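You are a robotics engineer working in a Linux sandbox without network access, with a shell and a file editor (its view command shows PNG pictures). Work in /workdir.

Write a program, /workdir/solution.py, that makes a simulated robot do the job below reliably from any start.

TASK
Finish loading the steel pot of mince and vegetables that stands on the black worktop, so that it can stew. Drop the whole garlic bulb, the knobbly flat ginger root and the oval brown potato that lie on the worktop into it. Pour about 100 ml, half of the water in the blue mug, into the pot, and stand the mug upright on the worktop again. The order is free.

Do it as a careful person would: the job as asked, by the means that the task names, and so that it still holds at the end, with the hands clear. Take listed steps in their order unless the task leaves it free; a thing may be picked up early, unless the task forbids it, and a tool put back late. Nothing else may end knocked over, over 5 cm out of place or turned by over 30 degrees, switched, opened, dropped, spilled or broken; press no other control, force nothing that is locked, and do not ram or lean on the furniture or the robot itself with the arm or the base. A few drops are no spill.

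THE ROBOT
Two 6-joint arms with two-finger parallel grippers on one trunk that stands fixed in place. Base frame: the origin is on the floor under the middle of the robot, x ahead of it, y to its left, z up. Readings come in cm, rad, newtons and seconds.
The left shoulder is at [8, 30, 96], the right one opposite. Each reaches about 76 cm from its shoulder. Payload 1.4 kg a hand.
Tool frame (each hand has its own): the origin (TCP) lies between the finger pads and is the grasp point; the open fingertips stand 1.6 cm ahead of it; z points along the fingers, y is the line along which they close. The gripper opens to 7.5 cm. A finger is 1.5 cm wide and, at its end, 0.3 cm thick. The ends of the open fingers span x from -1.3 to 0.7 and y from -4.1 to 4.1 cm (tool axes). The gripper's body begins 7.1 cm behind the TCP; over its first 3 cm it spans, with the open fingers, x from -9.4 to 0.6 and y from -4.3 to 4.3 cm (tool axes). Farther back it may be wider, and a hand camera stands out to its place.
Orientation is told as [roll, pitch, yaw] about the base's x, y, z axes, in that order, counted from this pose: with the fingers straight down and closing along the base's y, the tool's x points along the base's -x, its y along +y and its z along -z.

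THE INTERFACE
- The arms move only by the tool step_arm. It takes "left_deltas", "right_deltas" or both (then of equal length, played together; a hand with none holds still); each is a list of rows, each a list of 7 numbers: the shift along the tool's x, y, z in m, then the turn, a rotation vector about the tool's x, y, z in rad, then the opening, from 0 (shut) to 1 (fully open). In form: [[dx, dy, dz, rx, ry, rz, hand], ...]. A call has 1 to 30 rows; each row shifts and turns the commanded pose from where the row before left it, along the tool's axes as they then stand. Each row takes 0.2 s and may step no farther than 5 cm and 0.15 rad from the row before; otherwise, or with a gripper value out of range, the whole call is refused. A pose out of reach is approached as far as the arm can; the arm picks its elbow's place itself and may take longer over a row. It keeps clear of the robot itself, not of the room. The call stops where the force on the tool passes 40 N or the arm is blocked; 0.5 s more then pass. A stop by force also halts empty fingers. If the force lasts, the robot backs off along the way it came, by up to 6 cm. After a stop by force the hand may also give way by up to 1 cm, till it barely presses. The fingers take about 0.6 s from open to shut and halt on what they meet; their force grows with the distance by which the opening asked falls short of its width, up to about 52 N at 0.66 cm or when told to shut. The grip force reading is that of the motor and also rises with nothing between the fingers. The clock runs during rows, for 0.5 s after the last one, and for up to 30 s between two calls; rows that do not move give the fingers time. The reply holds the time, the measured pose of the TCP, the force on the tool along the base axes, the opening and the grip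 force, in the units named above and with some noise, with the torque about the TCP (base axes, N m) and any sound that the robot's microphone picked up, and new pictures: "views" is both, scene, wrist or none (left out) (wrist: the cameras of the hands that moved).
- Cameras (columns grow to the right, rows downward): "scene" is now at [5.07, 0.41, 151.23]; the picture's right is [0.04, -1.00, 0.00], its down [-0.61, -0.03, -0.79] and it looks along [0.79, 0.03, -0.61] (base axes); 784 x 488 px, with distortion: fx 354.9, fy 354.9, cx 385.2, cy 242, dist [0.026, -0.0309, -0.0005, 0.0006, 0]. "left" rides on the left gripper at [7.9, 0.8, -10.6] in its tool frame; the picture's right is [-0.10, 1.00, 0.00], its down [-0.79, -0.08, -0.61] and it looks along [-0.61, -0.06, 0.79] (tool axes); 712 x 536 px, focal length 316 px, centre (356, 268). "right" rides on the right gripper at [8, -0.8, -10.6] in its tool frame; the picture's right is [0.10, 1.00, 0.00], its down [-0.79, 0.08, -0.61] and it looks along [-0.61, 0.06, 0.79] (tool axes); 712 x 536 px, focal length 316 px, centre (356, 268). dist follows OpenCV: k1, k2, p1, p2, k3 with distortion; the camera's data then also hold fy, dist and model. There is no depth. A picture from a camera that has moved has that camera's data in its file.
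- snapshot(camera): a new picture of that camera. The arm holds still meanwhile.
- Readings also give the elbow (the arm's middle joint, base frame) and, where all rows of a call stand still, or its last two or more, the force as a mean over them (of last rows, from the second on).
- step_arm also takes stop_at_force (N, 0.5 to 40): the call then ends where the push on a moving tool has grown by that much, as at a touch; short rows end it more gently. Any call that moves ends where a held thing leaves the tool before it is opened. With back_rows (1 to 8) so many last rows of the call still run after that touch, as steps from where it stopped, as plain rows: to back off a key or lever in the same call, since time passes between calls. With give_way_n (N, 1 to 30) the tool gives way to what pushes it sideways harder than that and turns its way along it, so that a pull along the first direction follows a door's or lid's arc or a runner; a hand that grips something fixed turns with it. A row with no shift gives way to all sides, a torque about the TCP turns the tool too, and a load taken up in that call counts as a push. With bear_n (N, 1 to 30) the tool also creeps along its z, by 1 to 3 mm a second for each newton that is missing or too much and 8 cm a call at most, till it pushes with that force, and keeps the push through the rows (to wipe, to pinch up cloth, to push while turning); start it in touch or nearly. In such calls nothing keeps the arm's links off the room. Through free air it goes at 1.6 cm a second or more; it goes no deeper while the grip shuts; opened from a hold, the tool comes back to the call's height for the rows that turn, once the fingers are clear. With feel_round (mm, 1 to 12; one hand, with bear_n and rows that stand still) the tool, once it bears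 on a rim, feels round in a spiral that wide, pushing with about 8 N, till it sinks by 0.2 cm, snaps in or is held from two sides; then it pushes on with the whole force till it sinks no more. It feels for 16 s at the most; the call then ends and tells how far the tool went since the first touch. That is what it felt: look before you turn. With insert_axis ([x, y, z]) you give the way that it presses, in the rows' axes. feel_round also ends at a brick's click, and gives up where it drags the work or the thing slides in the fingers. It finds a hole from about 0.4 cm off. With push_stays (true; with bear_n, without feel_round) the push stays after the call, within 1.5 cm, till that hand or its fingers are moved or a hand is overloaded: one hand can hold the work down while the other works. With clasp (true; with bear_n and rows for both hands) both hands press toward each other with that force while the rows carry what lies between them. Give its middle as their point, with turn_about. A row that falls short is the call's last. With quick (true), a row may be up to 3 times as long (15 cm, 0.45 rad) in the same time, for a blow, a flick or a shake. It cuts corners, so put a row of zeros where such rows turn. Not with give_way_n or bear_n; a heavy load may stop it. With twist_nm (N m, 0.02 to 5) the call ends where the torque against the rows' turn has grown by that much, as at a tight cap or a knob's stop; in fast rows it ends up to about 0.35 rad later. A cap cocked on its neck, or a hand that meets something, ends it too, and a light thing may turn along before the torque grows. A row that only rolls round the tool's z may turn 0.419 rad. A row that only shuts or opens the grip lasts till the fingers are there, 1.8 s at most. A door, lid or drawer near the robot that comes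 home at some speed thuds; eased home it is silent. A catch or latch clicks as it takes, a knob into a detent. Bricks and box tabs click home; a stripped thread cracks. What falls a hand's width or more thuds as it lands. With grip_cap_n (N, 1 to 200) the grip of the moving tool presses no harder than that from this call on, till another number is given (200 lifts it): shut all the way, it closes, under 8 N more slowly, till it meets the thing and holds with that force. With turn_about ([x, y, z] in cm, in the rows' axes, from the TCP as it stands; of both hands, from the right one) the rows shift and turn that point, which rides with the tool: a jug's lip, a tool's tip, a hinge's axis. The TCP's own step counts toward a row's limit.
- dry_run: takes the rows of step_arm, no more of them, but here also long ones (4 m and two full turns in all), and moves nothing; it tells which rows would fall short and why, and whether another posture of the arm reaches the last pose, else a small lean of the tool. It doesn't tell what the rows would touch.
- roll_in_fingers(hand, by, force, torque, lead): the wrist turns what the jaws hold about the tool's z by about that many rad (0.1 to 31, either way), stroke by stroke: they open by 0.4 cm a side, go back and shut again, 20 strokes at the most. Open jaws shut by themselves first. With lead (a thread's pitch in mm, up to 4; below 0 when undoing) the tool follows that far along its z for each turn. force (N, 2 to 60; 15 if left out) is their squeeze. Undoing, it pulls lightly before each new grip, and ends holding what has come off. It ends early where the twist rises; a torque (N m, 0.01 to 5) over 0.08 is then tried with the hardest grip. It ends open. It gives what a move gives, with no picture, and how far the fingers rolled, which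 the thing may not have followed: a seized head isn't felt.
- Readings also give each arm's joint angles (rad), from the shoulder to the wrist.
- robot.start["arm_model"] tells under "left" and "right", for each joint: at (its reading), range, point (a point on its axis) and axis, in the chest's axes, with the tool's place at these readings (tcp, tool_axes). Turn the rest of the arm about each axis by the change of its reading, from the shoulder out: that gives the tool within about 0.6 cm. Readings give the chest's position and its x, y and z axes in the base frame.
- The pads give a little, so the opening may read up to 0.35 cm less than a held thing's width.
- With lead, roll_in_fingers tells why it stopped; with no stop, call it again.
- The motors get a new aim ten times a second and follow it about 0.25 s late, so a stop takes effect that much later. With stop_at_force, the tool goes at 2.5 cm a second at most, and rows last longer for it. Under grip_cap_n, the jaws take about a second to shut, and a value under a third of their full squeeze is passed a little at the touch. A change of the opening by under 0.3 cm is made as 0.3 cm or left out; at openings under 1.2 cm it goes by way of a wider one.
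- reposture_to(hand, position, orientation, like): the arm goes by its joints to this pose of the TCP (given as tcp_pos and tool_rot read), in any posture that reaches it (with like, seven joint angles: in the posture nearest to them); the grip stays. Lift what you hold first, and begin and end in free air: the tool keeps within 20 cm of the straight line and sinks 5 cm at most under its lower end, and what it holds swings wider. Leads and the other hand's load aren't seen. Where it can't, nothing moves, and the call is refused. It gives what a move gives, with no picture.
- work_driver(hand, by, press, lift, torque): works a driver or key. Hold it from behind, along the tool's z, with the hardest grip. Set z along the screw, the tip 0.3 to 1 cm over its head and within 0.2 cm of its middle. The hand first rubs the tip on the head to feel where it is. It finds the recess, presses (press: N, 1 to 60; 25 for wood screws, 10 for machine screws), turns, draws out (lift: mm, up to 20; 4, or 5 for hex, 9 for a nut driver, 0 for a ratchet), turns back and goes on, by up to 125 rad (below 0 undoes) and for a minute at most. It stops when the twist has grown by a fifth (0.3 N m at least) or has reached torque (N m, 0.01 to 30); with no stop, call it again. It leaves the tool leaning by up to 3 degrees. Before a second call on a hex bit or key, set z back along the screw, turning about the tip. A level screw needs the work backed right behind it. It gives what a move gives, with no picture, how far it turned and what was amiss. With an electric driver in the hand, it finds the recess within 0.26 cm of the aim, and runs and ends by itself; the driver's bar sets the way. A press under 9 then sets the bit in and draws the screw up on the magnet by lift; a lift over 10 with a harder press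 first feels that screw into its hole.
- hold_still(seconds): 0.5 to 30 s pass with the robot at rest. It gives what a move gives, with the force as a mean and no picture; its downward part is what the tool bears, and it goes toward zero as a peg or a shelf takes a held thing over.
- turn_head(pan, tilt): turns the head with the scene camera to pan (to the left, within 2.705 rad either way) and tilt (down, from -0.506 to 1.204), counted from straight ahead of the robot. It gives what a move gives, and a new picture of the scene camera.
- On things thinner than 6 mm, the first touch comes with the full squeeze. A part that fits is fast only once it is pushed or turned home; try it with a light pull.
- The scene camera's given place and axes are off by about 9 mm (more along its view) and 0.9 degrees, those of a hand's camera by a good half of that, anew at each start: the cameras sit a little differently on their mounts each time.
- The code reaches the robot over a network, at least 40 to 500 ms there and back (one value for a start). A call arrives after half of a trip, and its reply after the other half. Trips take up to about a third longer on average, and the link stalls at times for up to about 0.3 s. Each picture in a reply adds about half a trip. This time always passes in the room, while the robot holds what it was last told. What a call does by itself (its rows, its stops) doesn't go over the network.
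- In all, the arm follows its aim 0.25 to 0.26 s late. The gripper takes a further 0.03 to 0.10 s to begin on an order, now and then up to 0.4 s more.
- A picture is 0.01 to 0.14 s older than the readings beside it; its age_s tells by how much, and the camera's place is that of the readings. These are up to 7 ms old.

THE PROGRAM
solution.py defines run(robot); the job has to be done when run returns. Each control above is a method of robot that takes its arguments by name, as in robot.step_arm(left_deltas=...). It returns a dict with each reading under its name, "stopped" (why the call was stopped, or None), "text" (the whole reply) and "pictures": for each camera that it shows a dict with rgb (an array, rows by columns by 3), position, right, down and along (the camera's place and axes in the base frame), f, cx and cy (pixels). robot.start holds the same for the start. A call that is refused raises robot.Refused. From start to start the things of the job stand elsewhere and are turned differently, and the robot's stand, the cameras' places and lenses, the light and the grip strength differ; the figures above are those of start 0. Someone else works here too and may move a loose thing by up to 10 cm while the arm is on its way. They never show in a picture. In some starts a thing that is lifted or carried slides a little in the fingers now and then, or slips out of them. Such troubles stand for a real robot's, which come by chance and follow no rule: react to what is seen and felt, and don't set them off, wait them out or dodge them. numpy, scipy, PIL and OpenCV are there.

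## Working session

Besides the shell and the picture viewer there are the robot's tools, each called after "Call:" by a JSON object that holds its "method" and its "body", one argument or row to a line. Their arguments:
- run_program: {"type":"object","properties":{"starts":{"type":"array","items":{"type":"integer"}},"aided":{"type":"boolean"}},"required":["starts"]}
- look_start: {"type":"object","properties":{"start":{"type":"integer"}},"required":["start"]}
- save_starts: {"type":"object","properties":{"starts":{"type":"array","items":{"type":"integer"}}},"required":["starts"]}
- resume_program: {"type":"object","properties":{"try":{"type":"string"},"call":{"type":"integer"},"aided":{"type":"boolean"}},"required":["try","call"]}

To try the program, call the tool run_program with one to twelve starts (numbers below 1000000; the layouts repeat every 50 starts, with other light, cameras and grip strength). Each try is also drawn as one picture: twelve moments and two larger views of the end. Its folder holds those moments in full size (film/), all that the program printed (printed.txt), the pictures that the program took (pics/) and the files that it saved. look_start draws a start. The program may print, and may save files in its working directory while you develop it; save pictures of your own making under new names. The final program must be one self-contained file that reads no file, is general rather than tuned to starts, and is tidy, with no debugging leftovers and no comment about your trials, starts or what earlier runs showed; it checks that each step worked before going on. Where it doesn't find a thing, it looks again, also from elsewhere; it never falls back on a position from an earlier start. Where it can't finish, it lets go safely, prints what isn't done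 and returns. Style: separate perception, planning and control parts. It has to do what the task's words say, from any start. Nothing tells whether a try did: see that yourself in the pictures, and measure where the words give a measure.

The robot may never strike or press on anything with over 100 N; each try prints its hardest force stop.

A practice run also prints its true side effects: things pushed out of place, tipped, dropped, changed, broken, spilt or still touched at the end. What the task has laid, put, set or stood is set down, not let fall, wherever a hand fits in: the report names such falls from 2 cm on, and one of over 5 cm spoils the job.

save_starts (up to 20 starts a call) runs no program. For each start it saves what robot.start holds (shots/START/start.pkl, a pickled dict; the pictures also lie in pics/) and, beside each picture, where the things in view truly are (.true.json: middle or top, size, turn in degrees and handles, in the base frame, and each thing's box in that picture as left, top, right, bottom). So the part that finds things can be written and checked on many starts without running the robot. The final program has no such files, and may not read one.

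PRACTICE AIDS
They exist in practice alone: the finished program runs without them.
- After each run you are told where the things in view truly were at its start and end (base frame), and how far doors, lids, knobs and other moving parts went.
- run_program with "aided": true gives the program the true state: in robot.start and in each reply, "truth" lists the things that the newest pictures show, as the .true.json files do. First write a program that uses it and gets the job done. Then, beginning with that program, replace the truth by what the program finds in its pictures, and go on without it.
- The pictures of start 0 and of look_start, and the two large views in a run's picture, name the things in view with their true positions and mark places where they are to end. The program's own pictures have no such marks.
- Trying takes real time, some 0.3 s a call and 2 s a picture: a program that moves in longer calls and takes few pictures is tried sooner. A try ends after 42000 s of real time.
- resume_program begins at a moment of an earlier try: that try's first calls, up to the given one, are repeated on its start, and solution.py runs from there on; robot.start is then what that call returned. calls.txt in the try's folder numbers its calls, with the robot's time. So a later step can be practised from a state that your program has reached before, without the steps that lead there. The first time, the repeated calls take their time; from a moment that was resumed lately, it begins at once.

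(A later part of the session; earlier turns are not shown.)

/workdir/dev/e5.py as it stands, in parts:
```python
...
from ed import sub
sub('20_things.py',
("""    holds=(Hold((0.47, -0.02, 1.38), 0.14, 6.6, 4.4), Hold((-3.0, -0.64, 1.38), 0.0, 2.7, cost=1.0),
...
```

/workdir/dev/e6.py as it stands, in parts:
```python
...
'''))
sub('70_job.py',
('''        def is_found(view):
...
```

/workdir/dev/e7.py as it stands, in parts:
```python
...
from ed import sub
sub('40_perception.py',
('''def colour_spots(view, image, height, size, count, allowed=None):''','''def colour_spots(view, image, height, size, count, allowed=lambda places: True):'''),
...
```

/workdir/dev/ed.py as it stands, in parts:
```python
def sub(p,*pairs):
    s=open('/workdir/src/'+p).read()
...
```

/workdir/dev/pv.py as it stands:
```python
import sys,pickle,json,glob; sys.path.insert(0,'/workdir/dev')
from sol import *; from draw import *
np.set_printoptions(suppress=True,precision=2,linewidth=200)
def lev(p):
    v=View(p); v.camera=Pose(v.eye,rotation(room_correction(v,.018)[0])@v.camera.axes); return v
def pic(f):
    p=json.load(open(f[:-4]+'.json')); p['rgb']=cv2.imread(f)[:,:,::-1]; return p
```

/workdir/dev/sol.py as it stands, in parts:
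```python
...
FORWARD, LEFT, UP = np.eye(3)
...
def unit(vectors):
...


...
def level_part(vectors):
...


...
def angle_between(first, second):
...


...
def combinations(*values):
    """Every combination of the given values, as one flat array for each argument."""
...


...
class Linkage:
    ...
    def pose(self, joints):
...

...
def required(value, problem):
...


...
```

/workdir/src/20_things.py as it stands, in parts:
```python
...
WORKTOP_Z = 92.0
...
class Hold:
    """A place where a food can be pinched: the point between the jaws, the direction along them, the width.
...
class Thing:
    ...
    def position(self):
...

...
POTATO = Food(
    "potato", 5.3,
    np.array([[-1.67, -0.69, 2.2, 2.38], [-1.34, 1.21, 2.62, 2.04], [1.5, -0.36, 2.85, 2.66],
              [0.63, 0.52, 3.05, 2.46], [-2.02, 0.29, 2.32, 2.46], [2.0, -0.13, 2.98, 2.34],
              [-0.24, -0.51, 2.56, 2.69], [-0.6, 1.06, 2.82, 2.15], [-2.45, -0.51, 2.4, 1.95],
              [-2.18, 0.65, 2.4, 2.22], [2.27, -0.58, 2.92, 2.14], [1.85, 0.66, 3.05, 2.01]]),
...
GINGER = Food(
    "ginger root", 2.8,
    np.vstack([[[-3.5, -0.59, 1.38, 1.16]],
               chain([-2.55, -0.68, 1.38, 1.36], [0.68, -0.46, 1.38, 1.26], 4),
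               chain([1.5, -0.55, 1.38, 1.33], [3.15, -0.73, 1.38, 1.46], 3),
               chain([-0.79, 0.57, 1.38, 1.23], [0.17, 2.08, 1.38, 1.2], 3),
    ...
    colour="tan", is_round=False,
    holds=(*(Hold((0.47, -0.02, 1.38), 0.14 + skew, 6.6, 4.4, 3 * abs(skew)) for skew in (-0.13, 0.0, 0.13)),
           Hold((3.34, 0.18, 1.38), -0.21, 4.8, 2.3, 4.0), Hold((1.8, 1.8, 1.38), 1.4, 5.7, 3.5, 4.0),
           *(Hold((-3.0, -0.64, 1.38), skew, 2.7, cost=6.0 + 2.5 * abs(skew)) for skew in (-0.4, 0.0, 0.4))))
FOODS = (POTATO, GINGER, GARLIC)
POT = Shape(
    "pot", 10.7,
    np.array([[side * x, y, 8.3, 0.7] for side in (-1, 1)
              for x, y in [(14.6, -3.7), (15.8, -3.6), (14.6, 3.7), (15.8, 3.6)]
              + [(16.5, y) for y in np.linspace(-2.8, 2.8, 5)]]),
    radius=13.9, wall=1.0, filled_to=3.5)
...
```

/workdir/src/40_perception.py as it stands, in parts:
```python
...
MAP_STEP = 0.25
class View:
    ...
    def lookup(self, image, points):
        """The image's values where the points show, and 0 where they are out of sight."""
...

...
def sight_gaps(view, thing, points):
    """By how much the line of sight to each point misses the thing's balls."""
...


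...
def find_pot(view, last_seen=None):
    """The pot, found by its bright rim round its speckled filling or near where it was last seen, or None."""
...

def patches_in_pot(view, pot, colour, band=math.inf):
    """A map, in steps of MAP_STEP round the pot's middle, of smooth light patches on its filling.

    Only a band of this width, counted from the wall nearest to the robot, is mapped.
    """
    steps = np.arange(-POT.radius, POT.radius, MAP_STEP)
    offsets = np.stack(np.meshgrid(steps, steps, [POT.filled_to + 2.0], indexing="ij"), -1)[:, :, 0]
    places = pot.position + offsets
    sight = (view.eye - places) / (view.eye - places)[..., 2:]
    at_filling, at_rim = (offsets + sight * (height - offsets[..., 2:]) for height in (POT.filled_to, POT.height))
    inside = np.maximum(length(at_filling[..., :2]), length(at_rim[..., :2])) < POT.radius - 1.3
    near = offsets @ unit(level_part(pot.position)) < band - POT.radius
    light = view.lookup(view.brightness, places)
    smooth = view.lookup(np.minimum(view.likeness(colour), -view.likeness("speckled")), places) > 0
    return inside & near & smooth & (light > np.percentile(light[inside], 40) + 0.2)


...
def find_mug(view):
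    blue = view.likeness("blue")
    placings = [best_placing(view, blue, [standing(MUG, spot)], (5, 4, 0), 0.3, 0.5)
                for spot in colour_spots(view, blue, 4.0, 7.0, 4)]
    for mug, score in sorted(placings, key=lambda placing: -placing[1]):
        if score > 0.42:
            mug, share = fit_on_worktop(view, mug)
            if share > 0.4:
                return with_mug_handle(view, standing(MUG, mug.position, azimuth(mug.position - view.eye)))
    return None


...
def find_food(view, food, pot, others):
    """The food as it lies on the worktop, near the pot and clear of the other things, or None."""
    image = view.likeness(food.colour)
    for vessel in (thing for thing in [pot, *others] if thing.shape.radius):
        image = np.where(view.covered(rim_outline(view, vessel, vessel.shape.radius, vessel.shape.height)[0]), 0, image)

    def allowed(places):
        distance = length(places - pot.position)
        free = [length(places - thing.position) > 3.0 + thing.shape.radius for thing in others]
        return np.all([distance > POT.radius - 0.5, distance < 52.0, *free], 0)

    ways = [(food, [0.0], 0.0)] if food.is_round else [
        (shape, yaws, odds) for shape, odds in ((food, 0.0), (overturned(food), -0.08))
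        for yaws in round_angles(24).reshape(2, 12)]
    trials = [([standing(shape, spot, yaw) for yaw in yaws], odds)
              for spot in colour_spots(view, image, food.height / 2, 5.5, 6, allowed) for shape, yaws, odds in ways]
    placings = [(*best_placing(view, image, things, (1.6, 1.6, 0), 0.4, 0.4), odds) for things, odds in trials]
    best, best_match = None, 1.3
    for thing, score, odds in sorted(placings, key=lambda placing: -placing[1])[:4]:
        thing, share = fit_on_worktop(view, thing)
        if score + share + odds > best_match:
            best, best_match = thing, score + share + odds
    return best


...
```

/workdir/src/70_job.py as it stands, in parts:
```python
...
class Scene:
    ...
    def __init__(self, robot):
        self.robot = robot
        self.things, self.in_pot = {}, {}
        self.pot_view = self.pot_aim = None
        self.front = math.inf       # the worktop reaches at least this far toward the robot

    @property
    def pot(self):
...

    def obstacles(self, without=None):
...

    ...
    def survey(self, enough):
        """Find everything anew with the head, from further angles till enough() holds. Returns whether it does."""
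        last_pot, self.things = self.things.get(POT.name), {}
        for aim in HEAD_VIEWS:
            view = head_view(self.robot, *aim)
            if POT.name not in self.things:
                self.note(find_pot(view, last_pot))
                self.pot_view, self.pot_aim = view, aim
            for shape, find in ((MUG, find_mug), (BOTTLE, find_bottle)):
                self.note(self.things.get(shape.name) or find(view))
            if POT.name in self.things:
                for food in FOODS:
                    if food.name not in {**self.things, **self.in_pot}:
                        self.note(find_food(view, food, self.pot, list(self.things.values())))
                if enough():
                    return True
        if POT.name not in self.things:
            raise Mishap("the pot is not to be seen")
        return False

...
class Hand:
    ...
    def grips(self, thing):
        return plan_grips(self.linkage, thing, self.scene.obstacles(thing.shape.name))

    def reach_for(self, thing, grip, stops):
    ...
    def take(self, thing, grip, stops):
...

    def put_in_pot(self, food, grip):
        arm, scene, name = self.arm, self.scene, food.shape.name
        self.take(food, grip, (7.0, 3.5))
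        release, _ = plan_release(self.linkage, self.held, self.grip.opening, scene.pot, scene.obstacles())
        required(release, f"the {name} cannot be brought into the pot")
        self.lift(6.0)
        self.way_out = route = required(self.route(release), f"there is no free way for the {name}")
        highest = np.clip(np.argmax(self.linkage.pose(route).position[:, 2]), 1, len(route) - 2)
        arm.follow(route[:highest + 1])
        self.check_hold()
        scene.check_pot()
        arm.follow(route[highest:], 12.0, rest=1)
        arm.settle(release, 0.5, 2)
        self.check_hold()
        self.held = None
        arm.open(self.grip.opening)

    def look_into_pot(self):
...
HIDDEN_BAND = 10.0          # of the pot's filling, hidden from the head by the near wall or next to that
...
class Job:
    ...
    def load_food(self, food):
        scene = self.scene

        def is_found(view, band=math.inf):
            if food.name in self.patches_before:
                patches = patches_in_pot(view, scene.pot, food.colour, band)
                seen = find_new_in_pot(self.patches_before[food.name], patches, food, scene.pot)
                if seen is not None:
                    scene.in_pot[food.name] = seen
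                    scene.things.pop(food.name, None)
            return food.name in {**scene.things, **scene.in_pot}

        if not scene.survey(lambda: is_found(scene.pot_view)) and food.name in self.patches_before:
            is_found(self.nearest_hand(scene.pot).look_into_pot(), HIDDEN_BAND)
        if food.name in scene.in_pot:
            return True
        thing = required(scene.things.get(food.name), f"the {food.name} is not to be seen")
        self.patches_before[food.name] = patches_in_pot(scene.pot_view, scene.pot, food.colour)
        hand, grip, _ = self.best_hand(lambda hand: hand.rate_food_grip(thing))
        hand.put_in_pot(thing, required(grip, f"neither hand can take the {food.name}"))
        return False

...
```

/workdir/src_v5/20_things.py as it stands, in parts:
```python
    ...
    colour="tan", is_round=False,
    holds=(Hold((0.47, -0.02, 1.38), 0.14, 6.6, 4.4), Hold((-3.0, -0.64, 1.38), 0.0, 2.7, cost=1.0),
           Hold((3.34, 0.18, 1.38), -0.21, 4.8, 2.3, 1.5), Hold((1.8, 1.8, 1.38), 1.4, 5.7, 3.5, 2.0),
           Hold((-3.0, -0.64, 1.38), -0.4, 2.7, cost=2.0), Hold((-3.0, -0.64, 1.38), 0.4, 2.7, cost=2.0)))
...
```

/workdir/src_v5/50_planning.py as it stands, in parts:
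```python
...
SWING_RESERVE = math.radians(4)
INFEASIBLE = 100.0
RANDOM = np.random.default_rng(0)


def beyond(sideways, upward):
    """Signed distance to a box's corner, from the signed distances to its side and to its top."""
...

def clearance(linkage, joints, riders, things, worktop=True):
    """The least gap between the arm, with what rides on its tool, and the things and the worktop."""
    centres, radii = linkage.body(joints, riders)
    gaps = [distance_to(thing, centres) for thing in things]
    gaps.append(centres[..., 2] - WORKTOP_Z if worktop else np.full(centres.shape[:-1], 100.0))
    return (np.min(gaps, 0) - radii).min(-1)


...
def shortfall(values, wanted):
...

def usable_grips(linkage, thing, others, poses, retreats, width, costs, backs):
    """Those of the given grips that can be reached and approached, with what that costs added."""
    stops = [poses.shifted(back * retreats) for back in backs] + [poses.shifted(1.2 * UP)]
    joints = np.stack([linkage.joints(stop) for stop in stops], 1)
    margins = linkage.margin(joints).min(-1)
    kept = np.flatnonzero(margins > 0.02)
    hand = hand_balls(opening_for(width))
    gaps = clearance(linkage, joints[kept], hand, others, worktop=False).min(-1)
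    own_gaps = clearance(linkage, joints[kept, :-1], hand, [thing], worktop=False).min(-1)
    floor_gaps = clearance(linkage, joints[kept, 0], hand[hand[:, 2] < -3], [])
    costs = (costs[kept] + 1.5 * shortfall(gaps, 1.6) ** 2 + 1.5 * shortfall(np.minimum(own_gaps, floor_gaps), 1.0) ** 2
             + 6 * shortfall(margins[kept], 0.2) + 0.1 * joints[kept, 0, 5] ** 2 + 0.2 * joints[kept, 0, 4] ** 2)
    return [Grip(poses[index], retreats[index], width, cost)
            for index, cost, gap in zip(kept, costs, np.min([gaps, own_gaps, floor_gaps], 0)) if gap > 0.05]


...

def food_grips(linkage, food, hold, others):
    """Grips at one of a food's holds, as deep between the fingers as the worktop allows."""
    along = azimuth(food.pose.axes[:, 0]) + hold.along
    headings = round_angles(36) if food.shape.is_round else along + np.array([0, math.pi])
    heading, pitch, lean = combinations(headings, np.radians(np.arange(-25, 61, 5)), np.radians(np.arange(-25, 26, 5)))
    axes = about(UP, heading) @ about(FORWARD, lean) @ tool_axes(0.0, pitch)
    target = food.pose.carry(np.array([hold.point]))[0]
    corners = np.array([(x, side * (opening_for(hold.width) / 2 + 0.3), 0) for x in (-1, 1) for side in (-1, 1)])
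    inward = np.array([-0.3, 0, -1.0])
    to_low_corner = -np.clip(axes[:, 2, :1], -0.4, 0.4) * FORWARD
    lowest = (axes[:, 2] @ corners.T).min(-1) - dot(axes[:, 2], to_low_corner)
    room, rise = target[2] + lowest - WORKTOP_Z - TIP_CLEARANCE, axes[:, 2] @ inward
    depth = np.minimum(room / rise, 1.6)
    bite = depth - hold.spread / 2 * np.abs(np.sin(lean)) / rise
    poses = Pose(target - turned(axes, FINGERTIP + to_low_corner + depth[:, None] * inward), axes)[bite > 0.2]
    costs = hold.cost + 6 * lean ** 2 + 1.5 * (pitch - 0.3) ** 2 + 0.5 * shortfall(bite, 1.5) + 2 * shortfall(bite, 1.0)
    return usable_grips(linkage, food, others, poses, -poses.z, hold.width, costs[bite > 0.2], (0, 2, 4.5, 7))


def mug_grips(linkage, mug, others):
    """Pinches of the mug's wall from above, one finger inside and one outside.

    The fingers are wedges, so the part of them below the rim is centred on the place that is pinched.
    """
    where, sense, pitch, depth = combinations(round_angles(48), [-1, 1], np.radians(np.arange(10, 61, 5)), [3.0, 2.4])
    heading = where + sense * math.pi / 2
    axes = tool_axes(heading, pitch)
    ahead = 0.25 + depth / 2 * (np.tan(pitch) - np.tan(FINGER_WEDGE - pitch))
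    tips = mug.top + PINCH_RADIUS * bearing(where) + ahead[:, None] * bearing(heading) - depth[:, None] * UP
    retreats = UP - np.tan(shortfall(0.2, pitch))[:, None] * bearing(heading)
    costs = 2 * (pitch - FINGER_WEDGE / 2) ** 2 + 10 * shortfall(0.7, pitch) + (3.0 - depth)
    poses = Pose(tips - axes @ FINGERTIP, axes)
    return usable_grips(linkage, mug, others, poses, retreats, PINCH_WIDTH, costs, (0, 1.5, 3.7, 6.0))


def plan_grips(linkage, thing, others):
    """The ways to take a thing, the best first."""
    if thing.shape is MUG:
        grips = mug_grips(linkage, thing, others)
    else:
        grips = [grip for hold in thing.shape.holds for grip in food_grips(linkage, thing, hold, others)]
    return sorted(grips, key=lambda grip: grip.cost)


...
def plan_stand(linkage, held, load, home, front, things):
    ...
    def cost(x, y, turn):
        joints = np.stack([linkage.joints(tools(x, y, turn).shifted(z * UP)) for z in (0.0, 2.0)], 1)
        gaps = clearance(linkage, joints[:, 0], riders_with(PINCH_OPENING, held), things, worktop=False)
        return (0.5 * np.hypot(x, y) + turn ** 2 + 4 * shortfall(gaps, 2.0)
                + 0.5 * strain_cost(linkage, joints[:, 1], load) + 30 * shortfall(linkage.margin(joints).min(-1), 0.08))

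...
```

View /workdir/view/s.png

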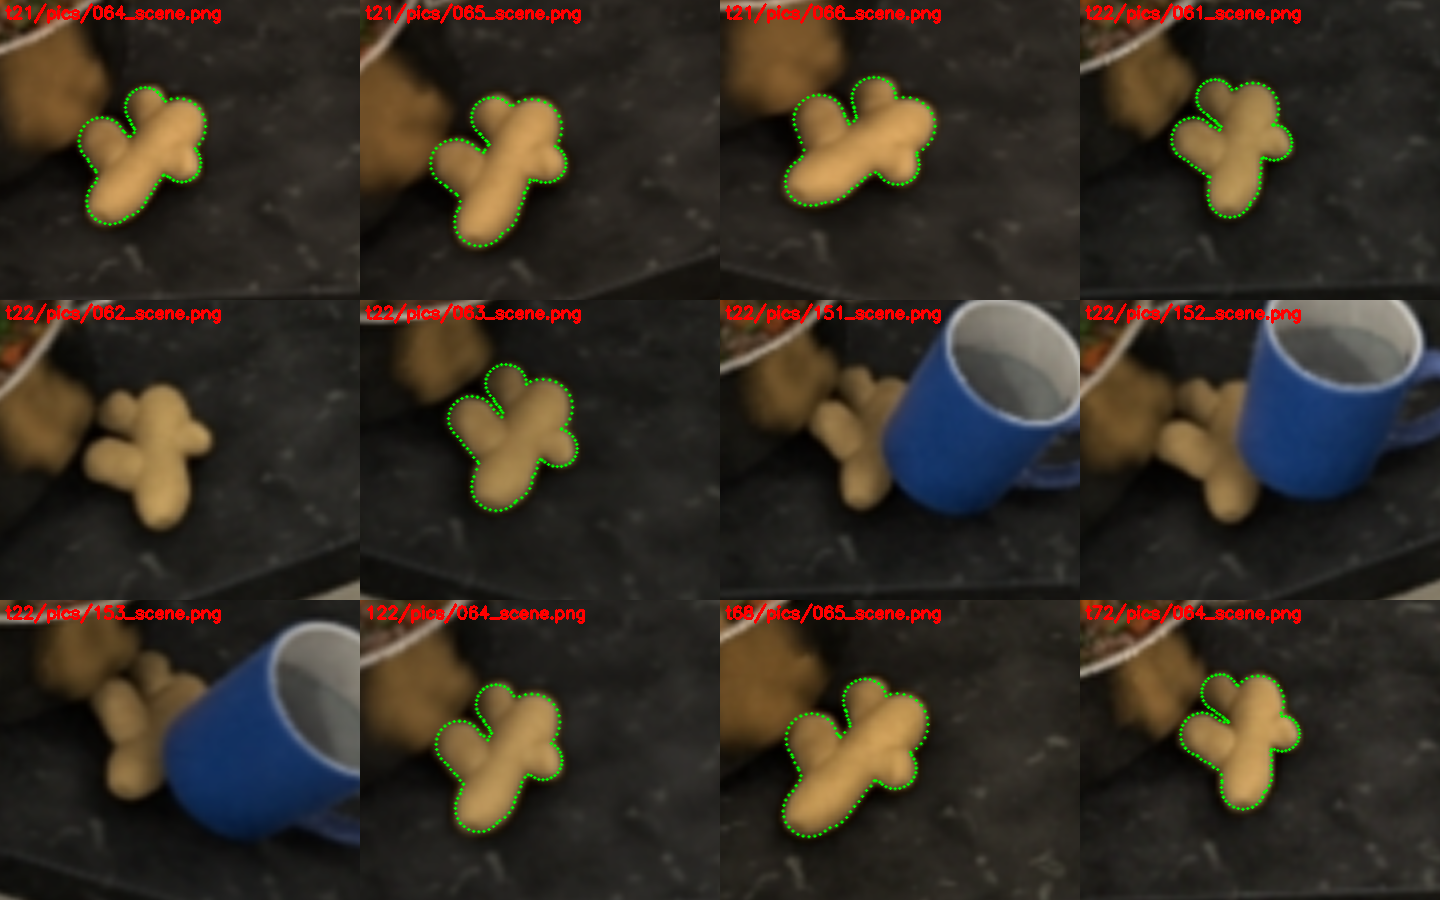

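```bash
cd /workdir; cat > dev/e8.py <<'E'
import sys; sys.path.insert(0,'/workdir/dev')
from ed import sub
sub('20_things.py',
("""    holds=(*(Hold((0.47, -0.02, 1.38), 0.14 + skew, 6.6, 4.4, 3 * abs(skew)) for skew in (-0.13, 0.0, 0.13)),
""","""    holds=(Hold((0.47, -0.02, 1.38), 0.14, 6.6, 4.4),
"""))
sub('40_perception.py',
('''        if score > 0.42:
''','''        if score > 0.5:
'''),
('(1.6, 1.6, 0), 0.4, 0.4)','(2.4, 2.4, 0), 0.4, 0.4)'),
('''def patches_in_pot(view, pot, colour, band=math.inf):
    """A map, in steps of MAP_STEP round the pot's middle, of smooth light patches on its filling.

    Only a band of this width, counted from the wall nearest to the robot, is mapped.
    """
''','''def find_worktop_edge(view, pot):
    """The x from which on the dark worktop may lie: where it sets off from the light cupboards under it."""
    x, y = np.meshgrid(np.arange(-40.0, -5.0, 0.25), np.arange(-40.0, 10.0), indexing="ij")
    places = pot.position + np.stack([x, y, 0 * x], -1)
    light = np.median(view.lookup(view.brightness, places), 1)
    return places[np.argmin(ndimage.gaussian_filter1d(light, 3.0, order=1)), 0, 0]


def patches_in_pot(view, pot, colour, band=math.inf, known=()):
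    """A map, in steps of MAP_STEP round the pot's middle, of smooth light patches on its filling.

    Only a band of this width along the wall nearest to the robot is mapped, and known things are left out.
    """
'''),
('''    near = offsets @ unit(level_part(pot.position)) < band - POT.radius
''','''    mapped = np.all([offsets @ unit(level_part(pot.position)) < band - POT.radius,
                     *(sight_gaps(view, thing, places) > 2.0 for thing in known)], 0)
'''),
('inside & near & smooth','inside & mapped & smooth'))
sub('50_planning.py',
('''def clearance(linkage, joints, riders, things, worktop=True):
    """The least gap between the arm, with what rides on its tool, and the things and the worktop."""
''','''def clearance(linkage, joints, riders, things, edge=-math.inf):
    """The least gap between the arm, with what rides on its tool, and the things and the worktop behind edge."""
'''),
('''    gaps.append(centres[..., 2] - WORKTOP_Z if worktop else np.full(centres.shape[:-1], 100.0))
''','''    gaps.append(beyond(edge - centres[..., 0], centres[..., 2] - WORKTOP_Z))
'''),
('INFEASIBLE = 100.0\n','INFEASIBLE = 100.0\nNO_WORKTOP = math.inf\n'),
('def usable_grips(linkage, thing, others, poses,','def usable_grips(linkage, thing, others, edge, poses,'),
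('hand, others, worktop=False)','hand, others, NO_WORKTOP)'),
('hand, [thing], worktop=False)','hand, [thing], NO_WORKTOP)'),
('hand[hand[:, 2] < -3], [])','hand[hand[:, 2] < -3], [], edge)'),
('held), things, worktop=False)','held), things, NO_WORKTOP)'),
('def food_grips(linkage, food, hold, others):','def food_grips(linkage, food, hold, others, edge):'),
('''    heading, pitch, lean = combinations(headings, np.radians(np.arange(-25, 61, 5)), np.radians(np.arange(-25, 26, 5)))
''','''    step = 5.0 if food.shape.is_round else 2.5
    pitches, leans = (np.radians(np.arange(-25, most + 1, step)) for most in (60, 25))
    heading, pitch, lean = combinations(headings, pitches, leans)
'''),
('0.5 * shortfall(bite, 1.5) + 2 * shortfall(bite, 1.0)','0.5 * shortfall(bite, 1.5) + 4 * shortfall(bite, 1.0)'),
('usable_grips(linkage, food, others, poses, -poses.z,','usable_grips(linkage, food, others, edge, poses, -poses.z,'),
('def mug_grips(linkage, mug, others):','def mug_grips(linkage, mug, others, edge):'),
('usable_grips(linkage, mug, others, poses,','usable_grips(linkage, mug, others, edge, poses,'),
('def plan_grips(linkage, thing, others):','def plan_grips(linkage, thing, others, edge):'),
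('mug_grips(linkage, thing, others)\n','mug_grips(linkage, thing, others, edge)\n'),
('food_grips(linkage, thing, hold, others)]','food_grips(linkage, thing, hold, others, edge)]'))
sub('70_job.py',
('''        self.front = math.inf       # the worktop reaches at least this far toward the robot
''','''        self.front = math.inf       # the worktop reaches at least this far toward the robot
        self.edge = -math.inf       # and at most this far
'''),
('''            if POT.name in self.things:
                for food in FOODS:
''','''            if POT.name in self.things:
                self.edge = min(find_worktop_edge(self.pot_view, self.pot), self.front)
                for food in FOODS:
'''),
('self.scene.obstacles(thing.shape.name))\n','self.scene.obstacles(thing.shape.name), self.scene.edge)\n'),
('''    def put_in_pot(self, food, grip):
        arm, scene, name = self.arm, self.scene, food.shape.name
        self.take(food, grip, (7.0, 3.5))
''','''    def put_in_pot(self):
        arm, scene, name = self.arm, self.scene, self.held.shape.name
'''),
('''        def is_found(view, band=math.inf):
''','''        def is_found(view, *limits):
'''),
('food.colour, band)','food.colour, *limits)'),
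('look_into_pot(), HIDDEN_BAND)','look_into_pot(), HIDDEN_BAND, scene.in_pot.values())'),
('''        self.patches_before[food.name] = patches_in_pot(scene.pot_view, scene.pot, food.colour)
''','''        self.patches_before.pop(food.name, None)
'''),
('''        hand.put_in_pot(thing, required(grip, f"neither hand can take the {food.name}"))
''','''        hand.take(thing, required(grip, f"neither hand can take the {food.name}"), (7.0, 3.5))
        self.patches_before[food.name] = patches_in_pot(scene.pot_view, scene.pot, food.colour)
        hand.put_in_pot()
'''))
E
python3 dev/e8.py; python3 dev/build.py rec gin; awk 'length>120{print FILENAME": "FNR}' src/*.py
cat > dev/g1.py <<'E'
import sys; sys.path.insert(0,'/workdir/dev')
from mc import *
for k in range(6):
    s=scene(); th=s.pop(GINGER.name); s.pop(POTATO.name); out=[]
    for l in L:
        row=[]
        for h in GINGER.holds[:1]+GINGER.holds[4:5]:
            g=min(food_grips(l,th,h,list(s.values()),s[POT.name].position[0]-21),key=lambda g:g.cost,default=None)
            row.append('  -- ' if g is None else '%4.1f(p%2.0f l%2.0f)'%(g.cost,np.degrees(angle_between(g.pose.z,-UP)),np.degrees(np.arcsin(abs(g.pose.axes[2,1])))))
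        out.append(' '.join(row))
    print(s[POT.name].position[:2],' | '.join(out))
E
python3 dev/g1.py; cat > dev/q5.py <<'E'
from pv import *; from mont import truth,load
for d in sorted(glob.glob('runs/02[012]*')):
    f=sorted(glob.glob(d+'/pics/*scene.png'))[1]; v=lev(pic(f)); pot=find_pot(v)
    print(d[5:],pot.position[:2],round(find_worktop_edge(v,pot)-pot.position[0],1),end=' | ')
E
python3 dev/q5.py
```

```text
[51.   1.2]  2.7(p60 l 0)  7.5(p40 l 0) |  3.0(p60 l 0)  7.8(p45 l 0)
[56. 10.]  2.7(p60 l 0)  7.6(p40 l 0) |  2.9(p60 l 0)  7.6(p40 l 0)
[51.   1.2]  2.7(p60 l 0)  7.5(p40 l 0) |  3.0(p60 l 0)  7.8(p45 l 0)
[66. 10.]  2.7(p60 l 0)  7.5(p40 l 0) |  2.8(p60 l 0)  7.6(p42 l 0)
[54.4 10. ]  2.7(p60 l 0)  7.6(p40 l 0) |  2.9(p60 l 0)  7.6(p40 l 0)
[56. 10.]  2.7(p60 l 0)  7.6(p40 l 0) |  2.9(p60 l 0)  7.6(p40 l 0)
020_start113 [50.73  5.07] -18.8 | 020_start114 [66.65  6.59] -20.5 | 020_start115 [57.14  7.  ] -20.5 | 020_start116 [55.07 10.05] -20.0 | 020_start117 [57.38  8.38] -21.0 | 020_start118 [65.66 15.83] -20.5 | 020_start119 [56.15  6.97] -20.5 | 021_start20 [50.61  3.39] -19.8 | 021_start21 [76.24  8.05] -21.5 | 021_start22 [66.14  8.  ] -20.2 | 021_start23 [56.1   5.07] -20.2 | 022_start101 [56.23  2.02] -20.2 | 022_start122 [67.22  8.98] -21.0 | 022_start50 [65.02  9.61] -19.0 | 022_start64 [65.92  7.35] -20.8 | 022_start68 [67.11 16.57] -20.8 | 022_start70 [52.26  2.16] -20.5 | 022_start71 [76.6   8.51] -21.8 | 022_start72 [67.12  9.  ] -21.0 | 
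```

```bash
cd /workdir; ls; ls runs | tail -5; wc -l src/*.py; cat dev/gin.py; cat dev/build.py
```

```text
dev
pics
runs
shots
solution.py
src
src_v1
src_v2
src_v3
src_v4
src_v5
start0
view
022_start64
022_start68
022_start70
022_start71
022_start72
   17 src/00_head.py
  102 src/10_geometry.py
  150 src/20_things.py
  127 src/30_robot.py
  506 src/40_perception.py
  398 src/50_planning.py
  214 src/60_control.py
  477 src/70_job.py
 1991 total
_take=Hand.take; _shut=Arm.shut; _full=_run
def _snap(a,tag):
    v=a.picture(); t=_truth('ginger root')
    P('GINGER',tag,'w',a.width,'F',a.reading('force'),'tip',a.tool.carry(FINGERTIP[None])[0],'head',_d(azimuth(a.tool.z)),'truth',t and (t['centre'],t['yaw'],t['tilt']))
    cv2.imwrite('g%03d%s.png'%(len(_CALLS),tag),v.rgb[:,:,::-1])
def _shut2(a,s):
    h=[h for h in _STATE['job'].hands if h.arm is a][0]; g=h.held.shape.name=='ginger root' and 'truth' in a.reply
    if g: P('GINGER home',h.home.position,_d(azimuth(h.home.pose.axes[:,0])),'in tool',h.held.position); _snap(a,'a')
    _shut(a,s)
    if g: _snap(a,'b')
Arm.shut=_shut2
def _run(robot):
    if 'truth' not in robot.start: return _full(robot)
    job=Job(robot)
    for h in job.hands: h.wake()
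    job.persist(partial(job.load_food,POTATO))
    globals()['ROUNDS']=3
    job.persist(partial(job.load_food,GINGER))
    job.persist(lambda:True)
import sys,glob
src=''.join(open(f).read() for f in sorted(glob.glob('/workdir/src/[0-9]*.py'))).rstrip()+'\n'
open('/workdir/dev/sol.py','w').write(src)
if len(sys.argv)>1:
    extra=''.join('\n\n'+open(f'/workdir/dev/{a}.py').read() for a in sys.argv[1:] if a!='final')
    open('/workdir/solution.py','w').write(src+extra)
```

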